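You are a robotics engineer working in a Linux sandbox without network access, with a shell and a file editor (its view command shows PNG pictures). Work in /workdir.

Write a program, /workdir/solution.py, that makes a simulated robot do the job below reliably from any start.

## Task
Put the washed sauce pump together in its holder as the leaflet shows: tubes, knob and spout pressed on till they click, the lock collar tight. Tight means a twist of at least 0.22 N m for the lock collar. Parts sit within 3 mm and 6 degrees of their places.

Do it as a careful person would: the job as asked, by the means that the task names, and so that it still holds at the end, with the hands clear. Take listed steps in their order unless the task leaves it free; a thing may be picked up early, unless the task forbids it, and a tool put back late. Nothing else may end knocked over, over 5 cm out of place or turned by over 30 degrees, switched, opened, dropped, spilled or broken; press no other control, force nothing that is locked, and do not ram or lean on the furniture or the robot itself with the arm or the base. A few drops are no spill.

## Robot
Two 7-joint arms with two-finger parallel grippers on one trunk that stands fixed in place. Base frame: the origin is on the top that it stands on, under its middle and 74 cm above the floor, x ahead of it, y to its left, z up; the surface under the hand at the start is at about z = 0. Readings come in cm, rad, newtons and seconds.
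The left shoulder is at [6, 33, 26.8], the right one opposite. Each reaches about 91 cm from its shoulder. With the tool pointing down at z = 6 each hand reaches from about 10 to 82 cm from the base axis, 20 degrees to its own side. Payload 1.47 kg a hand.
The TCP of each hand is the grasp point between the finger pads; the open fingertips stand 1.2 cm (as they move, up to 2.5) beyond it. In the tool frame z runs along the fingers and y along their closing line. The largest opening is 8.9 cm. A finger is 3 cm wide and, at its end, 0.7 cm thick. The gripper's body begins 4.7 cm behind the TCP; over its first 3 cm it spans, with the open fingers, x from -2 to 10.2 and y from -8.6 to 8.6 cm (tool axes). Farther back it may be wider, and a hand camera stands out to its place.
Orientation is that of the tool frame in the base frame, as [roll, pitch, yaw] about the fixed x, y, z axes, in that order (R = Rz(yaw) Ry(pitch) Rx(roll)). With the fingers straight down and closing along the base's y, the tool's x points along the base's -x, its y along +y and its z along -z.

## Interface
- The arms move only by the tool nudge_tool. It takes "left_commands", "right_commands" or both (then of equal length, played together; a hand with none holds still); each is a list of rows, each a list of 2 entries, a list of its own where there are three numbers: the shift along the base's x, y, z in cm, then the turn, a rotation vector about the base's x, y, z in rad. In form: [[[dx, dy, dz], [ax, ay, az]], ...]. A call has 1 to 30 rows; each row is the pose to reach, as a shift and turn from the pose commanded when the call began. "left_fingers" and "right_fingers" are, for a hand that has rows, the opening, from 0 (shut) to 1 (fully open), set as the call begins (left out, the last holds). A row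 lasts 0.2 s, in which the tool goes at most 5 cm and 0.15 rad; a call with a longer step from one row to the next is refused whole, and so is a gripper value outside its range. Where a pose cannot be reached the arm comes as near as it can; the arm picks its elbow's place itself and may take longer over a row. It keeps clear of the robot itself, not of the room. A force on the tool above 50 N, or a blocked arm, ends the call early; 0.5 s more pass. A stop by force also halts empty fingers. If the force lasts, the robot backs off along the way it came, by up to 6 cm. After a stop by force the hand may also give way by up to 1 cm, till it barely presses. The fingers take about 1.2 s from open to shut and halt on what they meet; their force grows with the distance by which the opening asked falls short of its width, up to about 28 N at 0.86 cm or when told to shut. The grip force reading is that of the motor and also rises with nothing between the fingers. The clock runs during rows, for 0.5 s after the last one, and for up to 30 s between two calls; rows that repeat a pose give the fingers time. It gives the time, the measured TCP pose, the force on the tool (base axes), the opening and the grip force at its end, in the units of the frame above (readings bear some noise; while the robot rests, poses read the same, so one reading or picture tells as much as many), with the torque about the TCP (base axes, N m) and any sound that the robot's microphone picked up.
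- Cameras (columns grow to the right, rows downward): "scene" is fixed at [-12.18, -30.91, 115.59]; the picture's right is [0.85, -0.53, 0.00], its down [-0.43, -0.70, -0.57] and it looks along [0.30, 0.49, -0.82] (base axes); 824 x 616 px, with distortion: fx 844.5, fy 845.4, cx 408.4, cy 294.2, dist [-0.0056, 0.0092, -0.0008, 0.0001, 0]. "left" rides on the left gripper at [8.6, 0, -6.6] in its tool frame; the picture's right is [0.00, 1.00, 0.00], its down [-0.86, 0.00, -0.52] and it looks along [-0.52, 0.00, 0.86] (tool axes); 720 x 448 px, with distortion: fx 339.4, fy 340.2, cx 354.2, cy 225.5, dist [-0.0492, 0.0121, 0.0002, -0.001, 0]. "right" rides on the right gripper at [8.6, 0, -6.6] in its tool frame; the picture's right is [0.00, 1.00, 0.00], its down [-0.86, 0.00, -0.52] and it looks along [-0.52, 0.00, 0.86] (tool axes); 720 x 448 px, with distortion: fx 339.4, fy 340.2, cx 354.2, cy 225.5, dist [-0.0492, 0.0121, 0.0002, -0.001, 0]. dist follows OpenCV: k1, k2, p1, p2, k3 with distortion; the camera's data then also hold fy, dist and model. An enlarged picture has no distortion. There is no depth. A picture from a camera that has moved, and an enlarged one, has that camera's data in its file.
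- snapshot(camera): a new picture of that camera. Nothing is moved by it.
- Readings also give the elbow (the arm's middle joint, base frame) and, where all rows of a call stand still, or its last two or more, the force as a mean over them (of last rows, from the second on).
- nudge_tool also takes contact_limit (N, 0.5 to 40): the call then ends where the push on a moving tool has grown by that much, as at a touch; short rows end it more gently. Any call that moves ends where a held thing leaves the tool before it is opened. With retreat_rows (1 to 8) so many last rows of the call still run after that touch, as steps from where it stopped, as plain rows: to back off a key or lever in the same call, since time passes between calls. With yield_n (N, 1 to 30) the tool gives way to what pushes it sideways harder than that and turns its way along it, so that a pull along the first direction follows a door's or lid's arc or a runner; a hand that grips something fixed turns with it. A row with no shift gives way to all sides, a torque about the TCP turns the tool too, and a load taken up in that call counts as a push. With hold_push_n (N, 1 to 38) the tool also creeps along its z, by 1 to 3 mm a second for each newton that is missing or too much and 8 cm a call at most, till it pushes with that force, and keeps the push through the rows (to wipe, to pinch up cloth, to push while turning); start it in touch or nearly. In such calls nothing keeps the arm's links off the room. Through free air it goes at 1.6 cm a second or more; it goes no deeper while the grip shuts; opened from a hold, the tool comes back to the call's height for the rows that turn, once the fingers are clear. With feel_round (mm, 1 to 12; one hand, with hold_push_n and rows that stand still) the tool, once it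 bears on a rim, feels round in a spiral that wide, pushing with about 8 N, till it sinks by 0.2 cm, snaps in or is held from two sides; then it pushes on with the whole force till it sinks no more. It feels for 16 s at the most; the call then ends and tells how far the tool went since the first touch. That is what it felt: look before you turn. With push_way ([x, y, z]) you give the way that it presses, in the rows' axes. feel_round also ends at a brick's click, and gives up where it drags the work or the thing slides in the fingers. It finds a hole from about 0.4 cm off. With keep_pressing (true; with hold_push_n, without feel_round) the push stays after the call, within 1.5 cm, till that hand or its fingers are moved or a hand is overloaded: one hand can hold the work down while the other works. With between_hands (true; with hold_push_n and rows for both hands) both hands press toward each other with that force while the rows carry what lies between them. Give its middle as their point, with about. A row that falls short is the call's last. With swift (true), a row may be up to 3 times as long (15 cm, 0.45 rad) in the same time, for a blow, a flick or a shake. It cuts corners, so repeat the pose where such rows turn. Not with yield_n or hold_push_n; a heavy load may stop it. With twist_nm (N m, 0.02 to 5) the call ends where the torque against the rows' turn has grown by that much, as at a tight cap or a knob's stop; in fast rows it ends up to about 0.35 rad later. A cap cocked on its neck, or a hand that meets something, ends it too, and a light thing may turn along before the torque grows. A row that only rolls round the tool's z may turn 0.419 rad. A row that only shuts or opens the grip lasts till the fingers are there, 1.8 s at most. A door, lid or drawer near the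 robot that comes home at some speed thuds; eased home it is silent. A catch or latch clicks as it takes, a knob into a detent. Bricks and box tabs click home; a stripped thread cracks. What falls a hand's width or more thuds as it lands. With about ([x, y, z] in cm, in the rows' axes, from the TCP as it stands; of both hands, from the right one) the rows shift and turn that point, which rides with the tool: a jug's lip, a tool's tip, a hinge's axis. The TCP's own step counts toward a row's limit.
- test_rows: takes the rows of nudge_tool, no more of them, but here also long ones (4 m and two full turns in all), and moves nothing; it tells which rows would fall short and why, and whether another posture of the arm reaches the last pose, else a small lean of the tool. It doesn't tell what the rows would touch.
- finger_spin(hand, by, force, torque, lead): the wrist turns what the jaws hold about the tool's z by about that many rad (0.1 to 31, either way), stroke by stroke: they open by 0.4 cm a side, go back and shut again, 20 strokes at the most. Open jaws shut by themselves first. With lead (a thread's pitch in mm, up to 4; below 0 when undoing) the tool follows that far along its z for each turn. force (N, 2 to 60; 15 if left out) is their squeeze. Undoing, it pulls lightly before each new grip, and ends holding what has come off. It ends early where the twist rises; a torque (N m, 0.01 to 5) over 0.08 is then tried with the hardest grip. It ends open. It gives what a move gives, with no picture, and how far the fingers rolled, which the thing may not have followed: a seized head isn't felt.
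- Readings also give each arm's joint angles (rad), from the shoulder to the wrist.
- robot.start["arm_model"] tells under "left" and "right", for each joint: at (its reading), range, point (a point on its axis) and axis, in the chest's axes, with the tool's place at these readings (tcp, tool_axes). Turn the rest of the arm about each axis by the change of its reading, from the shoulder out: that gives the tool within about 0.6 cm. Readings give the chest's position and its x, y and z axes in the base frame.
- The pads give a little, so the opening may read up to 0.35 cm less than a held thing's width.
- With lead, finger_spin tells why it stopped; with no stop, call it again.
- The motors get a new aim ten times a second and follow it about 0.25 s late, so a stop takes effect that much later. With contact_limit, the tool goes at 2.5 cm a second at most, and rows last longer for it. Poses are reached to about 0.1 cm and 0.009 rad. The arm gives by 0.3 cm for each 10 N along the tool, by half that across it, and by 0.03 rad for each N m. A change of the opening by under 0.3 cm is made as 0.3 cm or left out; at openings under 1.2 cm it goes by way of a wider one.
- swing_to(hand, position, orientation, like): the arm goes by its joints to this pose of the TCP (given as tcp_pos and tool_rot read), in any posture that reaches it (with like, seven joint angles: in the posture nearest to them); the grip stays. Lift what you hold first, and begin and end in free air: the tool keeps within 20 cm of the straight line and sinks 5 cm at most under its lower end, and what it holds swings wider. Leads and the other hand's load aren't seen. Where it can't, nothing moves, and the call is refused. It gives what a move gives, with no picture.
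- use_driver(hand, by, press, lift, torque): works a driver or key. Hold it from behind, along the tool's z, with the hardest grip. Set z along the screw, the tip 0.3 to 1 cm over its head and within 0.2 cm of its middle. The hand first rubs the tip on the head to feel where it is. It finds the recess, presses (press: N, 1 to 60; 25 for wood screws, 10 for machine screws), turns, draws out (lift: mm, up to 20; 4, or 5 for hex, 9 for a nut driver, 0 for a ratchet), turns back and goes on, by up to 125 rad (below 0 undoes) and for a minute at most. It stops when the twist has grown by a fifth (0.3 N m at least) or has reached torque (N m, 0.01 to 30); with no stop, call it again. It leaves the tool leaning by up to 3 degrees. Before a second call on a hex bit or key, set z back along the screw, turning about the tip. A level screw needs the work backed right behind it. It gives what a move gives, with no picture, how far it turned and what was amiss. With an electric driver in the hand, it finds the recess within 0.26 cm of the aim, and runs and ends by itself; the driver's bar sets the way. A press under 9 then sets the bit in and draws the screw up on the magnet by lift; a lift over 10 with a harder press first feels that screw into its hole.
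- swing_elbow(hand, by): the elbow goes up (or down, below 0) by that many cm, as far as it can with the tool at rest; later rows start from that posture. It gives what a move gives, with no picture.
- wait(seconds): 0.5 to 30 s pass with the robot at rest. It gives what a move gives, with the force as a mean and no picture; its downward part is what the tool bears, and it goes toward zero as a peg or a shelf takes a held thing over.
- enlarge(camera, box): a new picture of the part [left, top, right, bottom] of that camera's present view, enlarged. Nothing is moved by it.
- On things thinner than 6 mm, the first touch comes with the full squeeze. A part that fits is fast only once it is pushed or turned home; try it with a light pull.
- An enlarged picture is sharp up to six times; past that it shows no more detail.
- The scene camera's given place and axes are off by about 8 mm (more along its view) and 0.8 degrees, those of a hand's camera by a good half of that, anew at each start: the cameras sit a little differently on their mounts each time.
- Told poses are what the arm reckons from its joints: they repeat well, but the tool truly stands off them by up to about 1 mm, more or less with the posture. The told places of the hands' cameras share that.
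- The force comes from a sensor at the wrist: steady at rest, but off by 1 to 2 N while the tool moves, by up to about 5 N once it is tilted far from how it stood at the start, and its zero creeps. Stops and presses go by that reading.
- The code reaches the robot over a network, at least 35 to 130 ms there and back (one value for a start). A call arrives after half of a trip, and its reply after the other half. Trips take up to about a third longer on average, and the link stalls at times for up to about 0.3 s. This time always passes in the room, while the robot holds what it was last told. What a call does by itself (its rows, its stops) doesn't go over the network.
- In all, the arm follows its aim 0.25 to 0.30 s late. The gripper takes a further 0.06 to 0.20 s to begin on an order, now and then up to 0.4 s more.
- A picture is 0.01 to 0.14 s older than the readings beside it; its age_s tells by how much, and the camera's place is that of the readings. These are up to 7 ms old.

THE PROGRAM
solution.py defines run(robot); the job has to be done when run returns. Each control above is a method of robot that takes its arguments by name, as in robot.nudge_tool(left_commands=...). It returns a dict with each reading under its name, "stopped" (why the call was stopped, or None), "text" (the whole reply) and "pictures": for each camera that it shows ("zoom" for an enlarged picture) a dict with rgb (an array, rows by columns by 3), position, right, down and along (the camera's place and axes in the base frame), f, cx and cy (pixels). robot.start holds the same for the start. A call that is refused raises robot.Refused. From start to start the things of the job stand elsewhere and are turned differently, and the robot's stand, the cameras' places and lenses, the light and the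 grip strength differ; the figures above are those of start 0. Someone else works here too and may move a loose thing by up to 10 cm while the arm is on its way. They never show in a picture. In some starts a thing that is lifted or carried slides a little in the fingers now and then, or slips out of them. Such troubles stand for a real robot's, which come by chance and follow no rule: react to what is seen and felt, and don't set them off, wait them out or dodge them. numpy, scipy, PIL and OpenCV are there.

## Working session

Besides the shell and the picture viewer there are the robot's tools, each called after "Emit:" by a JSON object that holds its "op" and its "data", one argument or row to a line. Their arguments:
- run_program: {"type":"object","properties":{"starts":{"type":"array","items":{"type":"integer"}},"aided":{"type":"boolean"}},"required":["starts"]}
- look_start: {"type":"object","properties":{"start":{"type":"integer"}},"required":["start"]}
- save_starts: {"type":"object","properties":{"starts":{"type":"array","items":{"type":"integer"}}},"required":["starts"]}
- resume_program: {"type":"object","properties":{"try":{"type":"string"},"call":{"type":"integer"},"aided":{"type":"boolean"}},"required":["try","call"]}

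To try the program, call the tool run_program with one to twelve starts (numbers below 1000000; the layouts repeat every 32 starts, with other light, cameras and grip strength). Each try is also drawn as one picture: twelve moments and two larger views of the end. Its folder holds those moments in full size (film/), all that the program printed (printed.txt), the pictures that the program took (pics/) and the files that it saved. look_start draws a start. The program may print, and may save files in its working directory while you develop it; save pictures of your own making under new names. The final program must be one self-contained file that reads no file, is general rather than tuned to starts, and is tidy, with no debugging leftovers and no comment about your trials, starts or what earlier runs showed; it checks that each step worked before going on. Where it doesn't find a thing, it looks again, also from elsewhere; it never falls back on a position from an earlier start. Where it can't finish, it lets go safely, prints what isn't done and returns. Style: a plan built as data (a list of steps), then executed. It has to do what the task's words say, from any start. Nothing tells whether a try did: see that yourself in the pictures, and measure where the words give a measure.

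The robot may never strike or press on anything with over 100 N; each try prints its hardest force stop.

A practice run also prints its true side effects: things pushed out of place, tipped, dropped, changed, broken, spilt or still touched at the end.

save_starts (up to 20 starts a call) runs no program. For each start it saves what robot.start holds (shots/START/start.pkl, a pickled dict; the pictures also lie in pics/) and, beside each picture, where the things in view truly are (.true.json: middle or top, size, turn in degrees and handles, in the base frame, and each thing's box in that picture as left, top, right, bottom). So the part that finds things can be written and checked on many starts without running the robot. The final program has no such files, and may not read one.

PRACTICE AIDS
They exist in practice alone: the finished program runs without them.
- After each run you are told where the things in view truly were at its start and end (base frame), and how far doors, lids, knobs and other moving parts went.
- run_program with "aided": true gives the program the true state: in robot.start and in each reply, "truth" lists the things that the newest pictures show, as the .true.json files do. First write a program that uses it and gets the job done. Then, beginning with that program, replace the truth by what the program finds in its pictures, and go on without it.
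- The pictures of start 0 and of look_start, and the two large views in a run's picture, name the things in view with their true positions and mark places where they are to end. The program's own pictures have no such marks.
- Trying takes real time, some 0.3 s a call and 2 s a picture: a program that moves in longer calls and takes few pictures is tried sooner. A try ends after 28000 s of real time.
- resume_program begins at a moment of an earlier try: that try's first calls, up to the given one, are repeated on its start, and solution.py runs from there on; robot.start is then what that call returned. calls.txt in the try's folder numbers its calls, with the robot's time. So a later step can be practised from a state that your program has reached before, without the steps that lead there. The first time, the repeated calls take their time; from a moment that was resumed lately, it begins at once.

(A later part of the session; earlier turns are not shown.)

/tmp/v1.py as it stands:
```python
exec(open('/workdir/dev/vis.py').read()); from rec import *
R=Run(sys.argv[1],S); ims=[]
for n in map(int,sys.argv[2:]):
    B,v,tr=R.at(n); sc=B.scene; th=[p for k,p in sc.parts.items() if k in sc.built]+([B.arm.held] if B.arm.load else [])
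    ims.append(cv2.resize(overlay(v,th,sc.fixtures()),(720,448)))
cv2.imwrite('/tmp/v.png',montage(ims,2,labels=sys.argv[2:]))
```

```bash
cd /workdir && d=runs/019_start164; python /tmp/v1.py 164 377 391 405 442 && awk '/^== slide_on cover/{p=1} /^== screw_on/{p=0} p' $d/log.txt | sed 's/ nul / /; s/  */ /g' | cut -c1-170 | grep -E "fit|LINEUP|LOWER|touch|enlarge"
```

```text
652 enlarge camera=left box=[158, 117, 527, 346]
 fit cover q 0.92 moved [ 0.01 -0.02 0. ] [ 0.1 -0.2 0. ] at [29.92 10.87 0.4 ] lean 0.2 err [ 0.12 -0.13 0. ] tilt 0
 fit cover q 0.91 moved [-0. -0. 0.] [0. 0. 0.] at [29.92 10.87 0.4 ] lean 0.0 err [ 0.12 -0.13 0. ] tilt 0
657 enlarge camera=left box=[110, 167, 560, 447]
 fit cover q 0.86 moved [-0.09 -0.13 0.01] [-0.2 0. -0.3] at [30. 10.74 0.38] lean 0.1 err [ 0.1 -0.16 -0.02] tilt 0
 fit cover q 0.84 moved [ 0.01 0.01 -0.01] [0.1 0. 0. ] at [30.25 41.45 20.92] lean 0.2 err [0.15 0.15 0.02] tilt 0
 fit tube q 0.61 moved [ 0.05 -0.1 0. ] [0.2 0.1 0. ] at [30.16 33.52 8.6 ] lean 0.2 err [0.26 0.12 0. ] tilt 0
 fit barrel q 0.61 moved [0.03 0.03 0. ] [-0.5 -0.1 0. ] at [30.21 38.36 7.54] lean 2.7 err [ 0.21 0.16 -0.06] tilt 3
 LINEUP cover [0. 0. 0.] held [30.18 36.54 17.4 ] targets [30.2 36.54] [30.2 36.13] load y -0.03
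668 t874 4 limit=3 p 30.16 34.33 16.28 r -3.141 -0.007 -1.578 F -1.1 0.2 -1.5 M 0.06 0.09 -0.02 w 5.61 row 4: touch 
672 t878 3 limit=3 p 30.1 34.32 15.83 r 3.141 -0.006 -1.58 F -0.4 2.8 -1.9 M 0.14 0.03 -0.01 w 5.61 row 3: touch 
677 t884 14 limit=3 p 30.07 34.35 15.42 r -3.138 -0.012 -1.58 F 0.8 1.0 -0.5 M 0.02 0.08 -0.01 w 5.61 row 2: touch 
681 t889 12 limit=3 p 30.1 34.35 15.03 r -3.138 -0.012 -1.58 F -0.7 0.5 -1.3 M 0.02 0.02 -0.02 w 5.61 row 2: touch 
 LOWER cover False height 1.99 held [30.15 36.54] trim [-0.04 0.08 0. ]
 fit cover q 0.84 moved [ 0. 0. -0.] [0. 0. 0.] at [30.28 41.44 20.98] lean 0.2 err [ 0.18 0.14 -0.02] tilt 0
 fit tube q 0.62 moved [-0.02 -0.03 0. ] [-0.1 0. 0. ] at [30.14 33.49 8.6 ] lean 0.3 err [0.24 0.09 0. ] tilt 0
 fit barrel q 0.61 moved [-0.03 0.01 0. ] [-0.3 -0.1 -0. ] at [30.18 38.38 7.54] lean 2.4 err [ 0.18 0.18 -0.06] tilt 3
 LINEUP cover [0. 0. 0.] held [30.13 36.47 17.44] targets [30.16 36.52] [30.16 36.17] load y -0.03
696 t906 4 limit=3 p 30.08 34.33 16.82 r -3.14 -0.009 -1.572 F -0.1 0.4 -0.1 M 0.0 0.05 0.0 w 5.61 row 2: touch 
699 t909 3 limit=3 p 30.09 34.33 16.52 r -3.14 -0.009 -1.581 F -0.5 0.5 -0.5 M 0.08 0.04 -0.01 w 5.61 row 2: touch 
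703 t914 4 limit=3 p 30.04 34.35 16.06 r -3.138 -0.014 -1.581 F 0.0 1.8 -1.4 M 0.07 0.03 -0.01 w 5.61 row 3: touch 
708 t919 2 limit=3 p 29.98 34.39 15.67 r -3.138 -0.014 -1.573 F 0.6 -0.1 -0.8 M 0.0 0.09 -0.01 w 5.61 row 2: touch 
712 t924 13 limit=3 p 30.01 34.37 15.31 r -3.138 -0.014 -1.573 F 0.4 0.1 -0.4 M -0.03 0.07 -0.01 w 5.61 row 2: touch 
716 t928 12 limit=3 p 30.08 34.36 14.95 r -3.138 -0.014 -1.573 F 0.1 0.6 -0.4 M 0.03 0.0 0.0 w 5.61 row 2: touch 
 LOWER cover False height 2.01 held [30.13 36.55] trim [-0.05 -0. 0. ]
 fit cover q 0.84 moved [-0. -0. 0.] [0. 0. 0.] at [30.25 41.44 20.97] lean 0.1 err [ 0.15 0.14 -0.03] tilt 0
 fit tube q 0.61 moved [-0.01 -0.01 -0. ] [-0.3 -0.1 0. ] at [30.13 33.48 8.6 ] lean 0.6 err [0.23 0.08 0. ] tilt 0
 fit barrel q 0.61 moved [-0.01 0.01 0. ] [-0.4 0.1 0. ] at [30.17 38.39 7.55] lean 2.0 err [ 0.17 0.19 -0.05] tilt 2
 LINEUP cover [-0. 0.1 0. ] held [30.08 36.61 17.36] targets [30.15 36.64] [30.15 36.32] load y -0.03
730 t944 4 limit=3 p 30.11 34.44 16.72 r -3.142 -0.012 -1.578 F -1.5 -0.3 -0.7 M -0.01 0.02 -0.01 w 5.61 row 3: touch 
735 t950 3 limit=3 p 30.08 34.33 15.96 r -3.133 -0.009 -1.58 F -0.9 1.1 -0.6 M -0.05 0.01 -0.01 w 5.61 row 3: touch 
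739 t954 2 limit=3 p 30.09 34.32 15.57 r 3.141 -0.009 -1.578 F -1.6 3.8 -0.4 M 0.02 -0.06 -0.02 w 5.61 row 2: touch 
743 t959 13 limit=3 p 30.02 34.33 15.19 r -3.14 -0.009 -1.576 F -0.5 2.3 -1.9 M 0.0 -0.04 -0.01 w 5.61 row 2: touch 
748 t965 12 limit=3 p 30.06 34.32 14.89 r -3.14 -0.007 -1.576 F -0.5 3.1 0.2 M 0.1 0.05 0.0 w 5.61 row 3: touch 
 LOWER cover False height 2.01 held [30.12 36.56] trim [-0.05 0.18 0. ]
 fit cover q 0.84 moved [-0. 0. 0.] [0.1 0. 0. ] at [30.25 41.32 20.86] lean 0.4 err [ 0.15 0.12 -0.04] tilt 1
 fit tube q 0.61 moved [ 0.01 -0.03 -0. ] [-0.1 0. -0. ] at [30.13 33.44 8.6 ] lean 0.7 err [0.23 0.04 0. ] tilt 0
 fit barrel q 0.63 moved [-0. -0.04 0. ] [-0.1 -0. -0. ] at [30.16 38.35 7.55] lean 1.9 err [ 0.16 0.15 -0.05] tilt 2
 LINEUP cover [ 0. -0.1 0. ] held [30.24 36.26 17.33] targets [30.15 36.42] [30.15 36.08] load y -0.03
760 t979 3 limit=3 p 30.05 34.24 16.97 r -3.136 -0.023 -1.586 F -0.3 0.5 0.2 M -0.08 0.03 -0.01 w 5.61 row 3: touch 
 LOWER cover False height 4.05 held [30.16 36.43] trim [-0.02 0.02 0. ]
 fit cover q 0.84 moved [-0. 0. 0.] [-0. 0. -0.] at [30.28 41.48 20.94] lean 0.0 err [ 0.18 0.08 -0.06] tilt 0
 fit tube q 0.62 moved [ 0.04 -0. -0. ] [-0.2 -0. 0. ] at [30.17 33.44 8.6 ] lean 0.9 err [0.27 0.04 0. ] tilt 0
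 fit barrel q 0.59 moved [ 0.03 -0.03 -0. ] [ 0.1 -0.1 0. ] at [30.19 38.32 7.55] lean 2.0 err [ 0.19 0.12 -0.05] tilt 2
 LINEUP cover [0.1 0. 0. ] held [30.24 36.47 17.36] targets [30.28 36.53] [30.28 36.15] load y -0.03
772 t992 3 limit=3 p 30.25 34.31 16.99 r -3.14 -0.014 -1.574 F -0.2 0.3 0.2 M -0.06 0.06 -0.01 w 5.61 row 3: touch 
 LOWER cover False height 4.07 held [30.33 36.54] trim [ 0.04 -0.01 0. ]
 fit cover q 0.84 moved [-0. -0. 0.] [-0. 0. 0.] at [30.22 41.51 20.89] lean 0.3 err [ 0.12 0.11 -0.01] tilt 0
 fit tube q 0.62 moved [-0. 0.01 0. ] [ 0. -0.1 0. ] at [30.16 33.44 8.6 ] lean 0.9 err [0.16 0.04 0. ] tilt 0
 fit barrel q 0.58 moved [-0.01 -0.01 -0. ] [-0. -0. -0.] at [30.18 38.31 7.55] lean 2.0 err [ 0.18 0.01 -0.05] tilt 2
 LINEUP cover [-0.1 -0. 0. ] held [30.02 36.51 17.43] targets [30.07 36.54] [30.07 36.14] load y -0.03
785 t1008 4 limit=3 p 29.98 34.33 16.23 r -3.136 -0.009 -1.576 F -0.3 1.2 -1.6 M 0.03 0.03 -0.01 w 5.61 row 4: touch 
789 t1012 3 limit=3 p 30.06 34.27 15.9 r -3.136 -0.005 -1.574 F -1.0 3.9 -0.6 M 0.07 0.03 -0.01 w 5.61 row 2: touch 
793 t1016 14 limit=3 p 29.95 34.33 15.55 r -3.136 -0.01 -1.575 F -0.2 0.0 -0.8 M -0.01 -0.03 0.0 w 5.61 row 2: touch 
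797 t1021 13 limit=3 p 29.98 34.34 15.17 r -3.136 -0.01 -1.575 F 0.4 0.7 -1.4 M -0.01 0.05 -0.01 w 5.61 row 2: touch 
801 t1026 12 limit=3 p 29.95 34.3 14.87 r -3.136 -0.006 -1.572 F 1.3 4.3 -0.6 M 0.07 0.01 -0.01 w 5.61 row 2: touch 
 LOWER cover False height 2.00 held [30.06 36.68] trim [-0.18 0.11 0. ]
 fit cover q 0.84 moved [-0. 0. 0.] [0.1 0. 0. ] at [30.22 41.19 20.9 ] lean 0.3 err [0.12 0.09 0. ] tilt 1
 fit tube q 0.60 moved [-0.01 -0.03 0. ] [ 0. 0.1 -0. ] at [30.15 33.42 8.6 ] lean 0.9 err [0.25 0.02 0. ] tilt 0
 fit barrel q 0.62 moved [-0. 0.01 0. ] [-0.1 0.1 0. ] at [30.18 38.32 7.55] lean 1.9 err [ 0.18 0.02 -0.05] tilt 1
 LINEUP cover [-0. 0.2 0. ] held [30.12 36.46 17.4 ] targets [30.17 36.71] [30.17 36.36] load y -0.02
814 t1041 3 limit=3 p 30.1 34.51 16.84 r -3.138 -0.019 -1.583 F -0.7 0.2 -1.0 M -0.05 0.02 -0.01 w 5.61 row 3: touch 
818 t1046 3 limit=3 p 30.08 34.61 16.43 r -3.138 -0.021 -1.581 F 0.0 0.4 -0.8 M -0.09 0.0 -0.01 w 5.61 row 2: touch 
823 t1051 13 limit=3 p 30.06 34.45 15.33 r -3.133 -0.007 -1.572 F 0.6 3.3 -0.3 M -0.03 0.06 -0.01 w 5.61 row 2: touch 
826 t1055 12 limit=3 p 30.06 34.38 14.92 r -3.135 -0.012 -1.576 F 0.2 0.3 -0.8 M -0.04 0.03 -0.01 w 5.61 row 2: touch 
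830 t1059 11 limit=3 p 29.97 34.33 14.51 r -3.135 -0.011 -1.576 F 0.1 2.2 -1.6 M 0.01 -0.04 -0.01 w 5.61 row 3: touch 
834 t1064 9 limit=3 p 29.96 34.33 14.02 r -3.136 -0.009 -1.576 F -0.4 3.4 -1.2 M 0.07 0.03 0.0 w 5.61 row 3: touch 
 LOWER cover True height 0.86 held [29.98 36.6 ] trim [-0.19 0.24 0. ]
851 enlarge camera=left box=[181, 112, 508, 316]
 fit cover q 0.89 moved [ 0.09 -0.11 0.01] [ 0.2 -0. -0.4] at [30.08 36.44 10.91] lean 0.2 err [0.18 0.14 0.01] tilt 0
```

View /tmp/v.png

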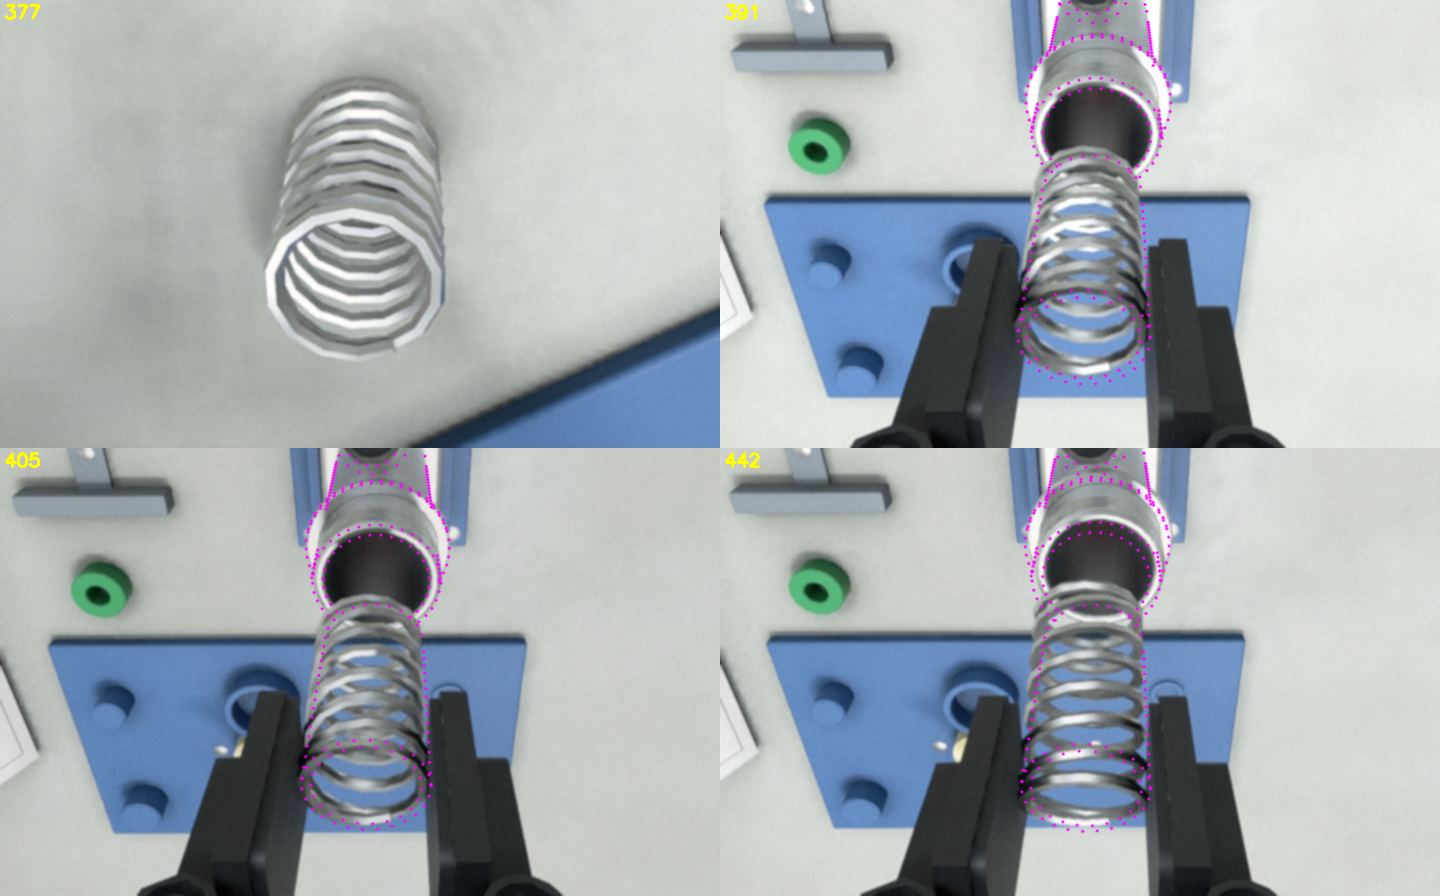

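```bash
cd /workdir && wc -l src/*.py dev/*.py && cat src/a_geometry.py src/b_shapes.py
```

```text
   126 src/a_geometry.py
   261 src/b_shapes.py
   346 src/c_arm.py
   352 src/d_vision.py
   217 src/e_scene.py
   333 src/f_handling.py
   364 src/g_building.py
    30 src/h_plan.py
    23 dev/armfit.py
    49 dev/ba0.py
    92 dev/base0.py
    14 dev/collect.py
     6 dev/data.py
    36 dev/dims.py
    22 dev/e1.py
    23 dev/e2.py
    17 dev/e3.py
    10 dev/e4.py
    15 dev/e5.py
     8 dev/edit.py
    26 dev/findtest.py
    81 dev/harness.py
     5 dev/lib.py
    38 dev/meas.py
    26 dev/meas2.py
    81 dev/mech.py
    14 dev/montage.py
    32 dev/plantest.py
    29 dev/proto.py
    33 dev/rec.py
    14 dev/res1.py
    20 dev/sttest.py
    15 dev/sum.py
    16 dev/synth.py
    12 dev/topdown.py
    84 dev/truthscene.py
    24 dev/vis.py
  2894 total
"""Puts the sauce pump together in its holder.

The job is the list PLAN at the end of the file.  Things are found by fitting their known
shapes to the hand cameras' pictures, grasps and ways are checked against a height map of
what was found, and every step is checked before the next one begins.
Lengths are in cm, angles in rad, forces in N; poses are 4 x 4 matrices in the base frame.
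"""
import itertools
from collections import Counter
from dataclasses import dataclass

import cv2
import numpy as np
from scipy.spatial import ConvexHull, cKDTree
from scipy.spatial.transform import Rotation

cv2.setNumThreads(1)
UP = np.array([0.0, 0.0, 1.0])
RANDOM = np.random.default_rng(0)
ROUND = np.radians(np.arange(0, 360, 15))


class Trouble(Exception):
    """A try at something did not work."""


# ---------------------------------------------------------------- poses

def unit(v):
    v = np.asarray(v)
    return v / (np.sqrt(np.einsum("...k,...k", v, v))[..., None] + 1e-9)


def rotation(vector):
    return Rotation.from_rotvec(np.reshape(vector, (-1, 3))).as_matrix().reshape(np.shape(vector) + (3,))


def turn_between(A, B):
    """The rotation vector that takes the orientation of A to that of B."""
    return Rotation.from_matrix(B[..., :3, :3] @ np.swapaxes(A[..., :3, :3], -1, -2)).as_rotvec()


def pose(position=(0, 0, 0), axes=np.eye(3)):
    position, axes = np.asarray(position, float), np.asarray(axes, float)
    T = np.zeros(np.broadcast_shapes(position.shape[:-1], axes.shape[:-2]) + (4, 4))
    T[..., :3, :3], T[..., :3, 3], T[..., 3, 3] = axes, position, 1
    return T


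def inverse(T):
    return np.linalg.inv(T)


def apply(T, points):
    """Points (m, 3) under one pose or under a stack of poses."""
    return points @ np.swapaxes(T[..., :3, :3], -1, -2) + T[..., None, :3, 3]


def local(T, points):
    """Points in the frame of a pose."""
    return (points - T[:3, 3]) @ T[:3, :3]


def shifted(T, shift):
    return pose(T[..., :3, 3] + shift, T[..., :3, :3])


def turned(T, vector, about):
    """The pose turned by a rotation vector about a point."""
    R = rotation(vector)
    return pose(about + (R @ (T[..., :3, 3] - about)[..., None])[..., 0], R @ T[..., :3, :3])


def spin(angle):
    return rotation(np.multiply.outer(angle, UP))


def downward(yaw):
    """Tool axes with the fingers straight down and the camera toward the azimuth yaw."""
    return spin(yaw) @ np.diag([1.0, -1.0, -1.0])


def wrap(angle):
    return (angle + np.pi) % (2 * np.pi) - np.pi


def azimuth(v):
    return np.arctan2(v[..., 1], v[..., 0])


def lean(T):
    """The angle between a pose's z axis and the vertical."""
    return np.arccos(np.clip(T[..., 2, 2], -1, 1))


def tipping(a, b):
    """The shortest rotation vector from the direction a to the direction b."""
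    return unit(np.cross(a, b) + [1e-7, 0, 0]) * np.arccos(np.clip(np.sum(a * b, -1, keepdims=True), -1, 1))


def steps(a, b, spacing):
    return np.linspace(a, b, 1 + max(1, int(np.ceil(np.linalg.norm(np.subtract(b, a)) / spacing))))


def middles(a, b, spacing):
    marks = steps(a, b, spacing)
    return (marks[1:] + marks[:-1]) / 2


def circle(radius, spacing):
    """Unit vectors round z, as many as put points of that radius `spacing` apart."""
    angle = middles(0, 2 * np.pi, min(spacing / max(radius, 1e-3), 0.4))
    return np.c_[np.cos(angle), np.sin(angle), 0 * angle]


def largest(v):
    return np.maximum(np.maximum(v[..., 0], v[..., 1]), v[..., 2])


def scatter(points, count):
    """So many of the points, spread evenly."""
    chosen, apart = [], np.linalg.norm(points - points.mean(0), axis=1)
    for k in range(count):
        chosen.append(points[apart.argmax()])
        apart = np.minimum(apart if k else np.inf, np.linalg.norm(points - chosen[-1], axis=1))
    return np.array(chosen)


# ---------------------------------------------------------------- shapes

EDGE_SPACING = 0.3
MARCH = middles(0, 1, 0.05)[:, None]      # where a ray is sampled on its way through a solid's box


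class Lathe:
    """A body of revolution round z, given as rows of (z, outer radius, bore radius)."""

    def __init__(self, rows, colour=None, frame=pose()):
        self.z, self.outer, self.bore = np.array(rows, float).T
        self.z = self.z + 1e-6 * np.arange(len(rows))
        self.colour, self.frame = colour, frame
        reach = self.outer.max()
        self.low, self.high = np.array([-reach, -reach, self.z[0]]), np.array([reach, reach, self.z[-1]])
        loop = np.r_[np.c_[self.outer, self.z], np.c_[self.bore, self.z][::-1]]
        self.loop = loop[np.linalg.norm(loop - np.roll(loop, 1, 0), axis=1) > 1e-3]

    def depth(self, p):
        """Positive inside the body."""
        r, z = np.hypot(p[..., 0], p[..., 1]), p[..., 2]
        bore = np.interp(z, self.z, self.bore)
        return np.minimum.reduce([np.interp(z, self.z, self.outer) - r, np.where(bore > 0, r - bore, 1),
                                  z - self.z[0], self.z[-1] - z])

    def skin(self, spacing):
        """Points of the surface and their normals."""
        found = []
        for a, b in zip(self.loop, np.roll(self.loop, -1, 0)):
            dr, dz = unit(b - a)
            for r, z in steps(a, b, spacing) if a[0] + b[0] > 0 else ():
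                out = circle(r, spacing)
                found.append(np.stack([r * out + z * UP, dz * out - dr * UP], 1))
        return np.concatenate(found)

    def creases(self):
        """Points of the sharp edges: place, tangent and the normals of the two faces."""
        found = []
        for a, (r, z), b in zip(np.roll(self.loop, 1, 0), self.loop, np.roll(self.loop, -1, 0)):
            before, after = unit([r, z] - a), unit(b - [r, z])
            if r > 0 and before @ after < 0.85 and before[0] * after[1] > before[1] * after[0]:
                out = circle(r, EDGE_SPACING)
                found.append(np.stack([r * out + z * UP, np.cross(UP, out), before[1] * out - before[0] * UP,
                                       after[1] * out - after[0] * UP], 1))
        return found

    def limbs(self):
        """Points of the axis where the wall is a cylinder: place, axis and signed radius."""
        return [(*z * UP, *UP, side * r) for r, r1, z0, z1 in zip(self.outer, self.outer[1:], self.z, self.z[1:])
                if r == r1 and z1 - z0 > 0.5 for z in middles(z0, z1, EDGE_SPACING) for side in (-1, 1)]


class Ball(Lathe):
    def __init__(self, radius, colour):
        angle = np.linspace(0, np.pi, 13)
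        super().__init__(np.c_[radius * (1 - np.cos(angle)), radius * np.sin(angle).round(6), 0 * angle], colour)
        self.radius = radius

    def limbs(self):
        return [(*self.radius * UP, *way, self.radius) for way in circle(self.radius, EDGE_SPACING / 2)]


class Block:
    """A box between two corners, with round holes (x, radius) along z."""

    def __init__(self, low, high, colour=None, frame=pose(), holes=()):
        self.low, self.high = np.minimum(low, high).astype(float), np.maximum(low, high).astype(float)
        self.colour, self.frame, self.holes = colour, frame, holes

    def depth(self, p):
        walls = [np.hypot(p[..., 0] - x, p[..., 1]) - r for x, r in self.holes]
        return np.minimum.reduce([-largest(np.maximum(self.low - p, p - self.high))] + walls)

    def skin(self, spacing):
        found = []
        for k, (side, corner) in itertools.product(range(3), ((-1, self.low), (1, self.high))):
            marks = [[corner[k]] if j == k else steps(self.low[j], self.high[j], spacing) for j in range(3)]
            p = np.stack(np.meshgrid(*marks), -1).reshape(-1, 3)
            found.append(np.stack([p, 0 * p + side * np.eye(3)[k]], 1)[self.depth(p) > -1e-6])
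        return np.concatenate(found)

    def creases(self):
        found, axes, ends = [], np.eye(3), {-1: self.low, 1: self.high}
        for (i, j, k), a, b in itertools.product(((0, 1, 2), (1, 2, 0), (2, 0, 1)), ends, ends):
            along = middles(self.low[k], self.high[k], max(1.5 * EDGE_SPACING, np.ptp([self.low[k], self.high[k]]) / 40))
            p = ends[a][i] * axes[i] + ends[b][j] * axes[j] + np.outer(along, axes[k])
            found.append(np.stack(np.broadcast_arrays(p, axes[k], a * axes[i], b * axes[j]), 1))
        for (x, r), side in itertools.product(self.holes, ends):
            out = circle(r, EDGE_SPACING)
            p = r * out + [x, 0, ends[side][2]]
            found.append(np.stack(np.broadcast_arrays(p, np.cross(UP, out), -out, side * UP), 1))
        return found

    def limbs(self):
        return []


class Shape:
    """A rigid thing made of solids."""

    def __init__(self, *solids):
        self.solids, self.skins = solids, {}
        creases, limbs = [np.zeros((0, 4, 3))], [np.zeros((0, 7))]
        for solid in solids:
            R, p = solid.frame[:3, :3], solid.frame[:3, 3]
            creases += [crease @ R.T + np.outer([1, 0, 0, 0], p) for crease in solid.creases()]
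            limb = np.reshape(solid.limbs(), (-1, 7))
            limbs.append(np.c_[limb[:, :3] @ R.T + p, limb[:, 3:6] @ R.T, limb[:, 6]])
        self.creases, self.limbs = (RANDOM.permutation(np.concatenate(found)).astype(np.float32)
                                    for found in (creases, limbs))
        self.edge_count = len(self.creases) + len(self.limbs)
        self.paints = [(s.colour, RANDOM.choice(apply(s.frame, s.skin(0.3)[:, 0]), 18).astype(np.float32))
                       for s in solids if s.colour]
        self.middle = (self.skin(1.0).min(0) + self.skin(1.0).max(0)) / 2
        self.reach = np.linalg.norm(self.skin(1.0) - self.middle, axis=1).max()

    def skin(self, spacing):
        """Points of the surface."""
        if spacing not in self.skins:
            self.skins[spacing] = np.concatenate([apply(s.frame, s.skin(spacing)[:, 0]) for s in self.solids])
        return self.skins[spacing]

    def depth(self, p):
        return np.max([s.depth(local(s.frame, p)) for s in self.solids], 0)

    def outline(self, eye, count=np.inf):
        """So many edge points as seen from eyes (n, 3): places, tangents and whether they face the eye."""
        share = min(1, count / self.edge_count)
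        crease, limb = (points[:round(share * len(points))] for points in (self.creases, self.limbs))
        faces = [eye @ crease[:, k].T - np.sum(crease[:, 0] * crease[:, k], 1) for k in (2, 3)]
        sight = eye[:, None] - limb[:, :3]
        across = np.cross(limb[:, 3:6], sight)
        apart = np.sqrt(np.einsum("ijk,ijk->ij", across, across))[..., None] + 1e-6
        across, sight = across / apart, unit(sight)
        rim = limb[:, :3] + limb[:, 6:] * across * (1 + np.minimum(0.5 * (limb[:, 6:] / apart) ** 2, 0.03))
        places = np.concatenate([np.broadcast_to(crease[:, 0], (len(eye), len(crease), 3)), rim], 1)
        tangents = np.concatenate([np.broadcast_to(crease[:, 1], (len(eye), len(crease), 3)),
                                   np.cross(sight, across)], 1)
        return places, tangents, np.c_[np.maximum(*faces) > 0, np.ones(rim.shape[:2], bool)]

    def trace(self, eye, rays, limit=np.inf):
        """How many of their lengths rays from the eye go until they meet this shape."""
        met = np.full(len(rays), np.inf)
        for solid in self.solids:
            start, ways = local(solid.frame, eye), rays @ solid.frame[:3, :3] + 1e-9
            a, b = (solid.low - start) / ways, (solid.high - start) / ways
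            enter, leave = largest(np.minimum(a, b)).clip(0), -largest(-np.maximum(a, b)).clip(-limit)
            hit = np.flatnonzero(leave > enter)
            if len(hit):
                along = enter[hit] + MARCH * (leave - enter)[hit]
                inside = solid.depth(start + along[..., None] * ways[hit]) > 0.025
                met[hit] = np.minimum(met[hit], np.where(inside, along, np.inf).min(0))
        return met


def post(x, y, rows, colour=None):
    return Lathe(rows, colour, pose((x, y, 0)))


def rod(start, end, radius, colour=None):
    way = np.subtract(end, start)
    return Lathe([(0, radius, 0), (np.linalg.norm(way), radius, 0)], colour,
                 pose(start, rotation(tipping(UP, unit(way)))))


# A part's frame lies in the middle of its lower end, with z up as it is built in.  The
# station's frame lies on the table under the foot's middle, with y toward the rack.
BIG, SMALL = (0.0, 2.0), (0.0, -3.0)
RACK = 0.8         # the height of the rack's top
LEAFLET_FACE = pose(axes=rotation([0, np.radians(20), 0]))
SHAPES = {
    "ball": Shape(Ball(0.65, "red")),
    "barrel": Shape(Lathe([(0, 1.8, 1.5), (7.7, 1.8, 1.5), (7.7, 2.2, 1.5), (7.9, 2.2, 1.5), (7.9, 1.8, 1.5),
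                           (9.9, 1.8, 1.5)], "steel")),
    "tube": Shape(Lathe([(0, 1.4, 1.15), (2.0, 1.4, 1.15), (2.5, 0.8, 0.6), (7.6, 0.8, 0.6), (7.6, 1.2, 0.6),
                         (7.9, 1.2, 0.6), (7.9, 0.8, 0.6), (12, 0.8, 0.6)], "steel")),
    "spring": Shape(Lathe([(0, 1.2, 1.03), (4.5, 1.2, 1.03)], "coil")),
    "plunger": Shape(Lathe([(0, 1.0, 0), (0.2, 1.45, 0), (1.2, 1.45, 0)], "yellow"),
                     Lathe([(1.2, 0.5, 0), (9.85, 0.5, 0), (10, 0.36, 0)], "steel")),
    "cover": Shape(Block((-6, -2.8, 0), (6, 2.8, 0.8), "black", holes=((-2, 1.88), (3, 0.88)))),
    "collar": Shape(Lathe([(0, 2.3, 1.85), (1.3, 2.3, 1.85), (1.3, 2.3, 0.6), (1.7, 2.3, 0.6)], "steel")),
    "ring": Shape(Lathe([(0, 1.3, 0.64), (1.2, 1.3, 0.64)], "green")),
    "knob": Shape(Lathe([(0, 1.1, 0.5), (1.6, 1.1, 0.5), (1.6, 1.9, 0), (2.5, 1.9, 0), (2.74, 1.3, 0),
                         (2.9, 0, 0)], "red")),
    "spout": Shape(Lathe([(0, 1.4, 0.85), (1.5, 1.4, 0.85), (1.5, 1.4, 0), (2.78, 1.4, 0), (3.1, 1.1, 0)], "black"),
                   rod((1.4, 0, 2.2), (5.7, 0, 2.2), 0.45, "steel"), rod((5.7, 0, 2.2), (6.7, 0, 1.05), 0.45, "steel")),
    "foot": Shape(Block((-2.47, -4.93, 0.4), (2.47, 4.93, 2.5)),
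                  post(*BIG, [(2.6, 1.44, 0.83), (3.98, 1.44, 0.83), (4.1, 1.33, 0.83)]),
                  post(*SMALL, [(2.6, 1.09, 0.83), (3.98, 1.09, 0.83), (4.1, 0.97, 0.83)])),
    "station": Shape(Block((-4.05, -7.05, 0), (4.05, 7.05, 0.4), "blue"),
                     Block((-3.05, -5.55, 0.4), (3.05, 5.55, 1.8), "blue"),
                     Block((-7.5, 12.5, 0), (17.5, 27.5, 0.8), "blue"),
                     post(6.5, 16, [(0.8, 1.9, 1.55), (2.3, 1.9, 1.55)]), post(6.5, 24, [(0.8, 0.65, 0), (2.3, 0.65, 0)]),
                     post(14.5, 16, [(0.8, 1.1, 0), (2.3, 1.1, 0)]), post(14.5, 24, [(0.8, 1.1, 0), (2.3, 1.1, 0)]),
                     Block((9.6, 4, 0), (16.4, 5, 1.3)), Block((9.6, -5, 0), (16.4, -4, 1.3)),
                     Block((12.1, -4, 0), (13.9, 4, 0.25))),
    "plates": Shape(Block((-4.04, -7.05, 0), (4.04, 7.05, 0.2), "blue"), Block((-7.5, 12.5, 0), (17.5, 27.5, 0.66), "blue")),
    "neighbour": Shape(Block((-9, -52, 0), (19, -40, 3.2))),
    "base": Shape(Lathe([(0, 6.3, 0), (1.2, 6.3, 0), (1.2, 4.7, 0), (14, 4.7, 0)])),
    "leaflet": Shape(Block((0, -21, 0), (0.1, 21, 28.2), frame=LEAFLET_FACE),
                     Block((0, -21, 0), (0.1, 21, 28.2), frame=pose((19.3, 0, 0), LEAFLET_FACE[:3, :3].T))),
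    "mast": Shape(Lathe([(0, 5, 0), (9, 5, 0)]), Block((-10, -2.7, 9), (8.2, 2.7, 11.5))),
}


@dataclass(eq=False)
class Thing:
    """Something on the table: its kind and its pose."""
    kind: str
    T: np.ndarray

    @property
    def shape(self):
        return SHAPES[self.kind]

    @property
    def middle(self):
        return self.T[:3, :3] @ self.shape.middle + self.T[:3, 3]

    def points(self, spacing):
        return apply(self.T, self.shape.skin(spacing))

    def trace(self, eye, rays, limit=np.inf):
        way, met = self.middle - eye, np.full(len(rays), np.inf)
        near = way @ way - (rays @ way) ** 2 / np.einsum("ij,ij->i", rays, rays) < self.shape.reach ** 2
        if near.any():
            met[near] = self.shape.trace(local(self.T, eye), rays[near] @ self.T[:3, :3], limit)
        return met


class Relief:
    """The heights of things as seen from above."""
    CELL, LOW, SIZE = 0.1, np.array([-16.0, -64.0]), (1024, 1536)

    def __init__(self, things):
        points = np.concatenate([thing.points(0.14) for thing in things] + [np.zeros((1, 3))])
        self.maps = {0: np.zeros(self.SIZE, np.float32)}
        np.maximum.at(self.maps[0], self.cells(points, self.CELL, self.SIZE), points[:, 2].astype(np.float32))

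    def cells(self, points, cell, size):
        return tuple(((points[..., k] - self.LOW[k]) / cell).astype(int).clip(0, size[k] - 1) for k in (0, 1))

    def top(self, points, radius):
        """The greatest height within about that radius of the points."""
        pool = 2 ** max(0, int(np.log2(radius / self.CELL / 2.5)))
        if radius not in self.maps:
            coarse = cv2.dilate(self.maps[0], np.ones((pool, pool)), anchor=(0, 0))[::pool, ::pool]
            width = 1 + 2 * round(radius / self.CELL / pool)
            self.maps[radius] = cv2.dilate(coarse, cv2.getStructuringElement(cv2.MORPH_ELLIPSE, (width, width)))
        return self.maps[radius][self.cells(points, self.CELL * pool, self.maps[radius].shape)]

    def distance(self, points):
        """How far points are from the nearest thing, as seen from above."""
        free = cv2.dilate(self.maps[0], np.ones((3, 3))) == 0
        return self.CELL * cv2.distanceTransform(free.astype(np.uint8), cv2.DIST_L2, 3)[self.cells(points, self.CELL, self.SIZE)]

    def gap(self, points, radius):
        """The least height of each set of points (..., m, 3) over what lies within the radius."""
        return (points[..., 2] - self.top(points, radius)).min(-1)
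```

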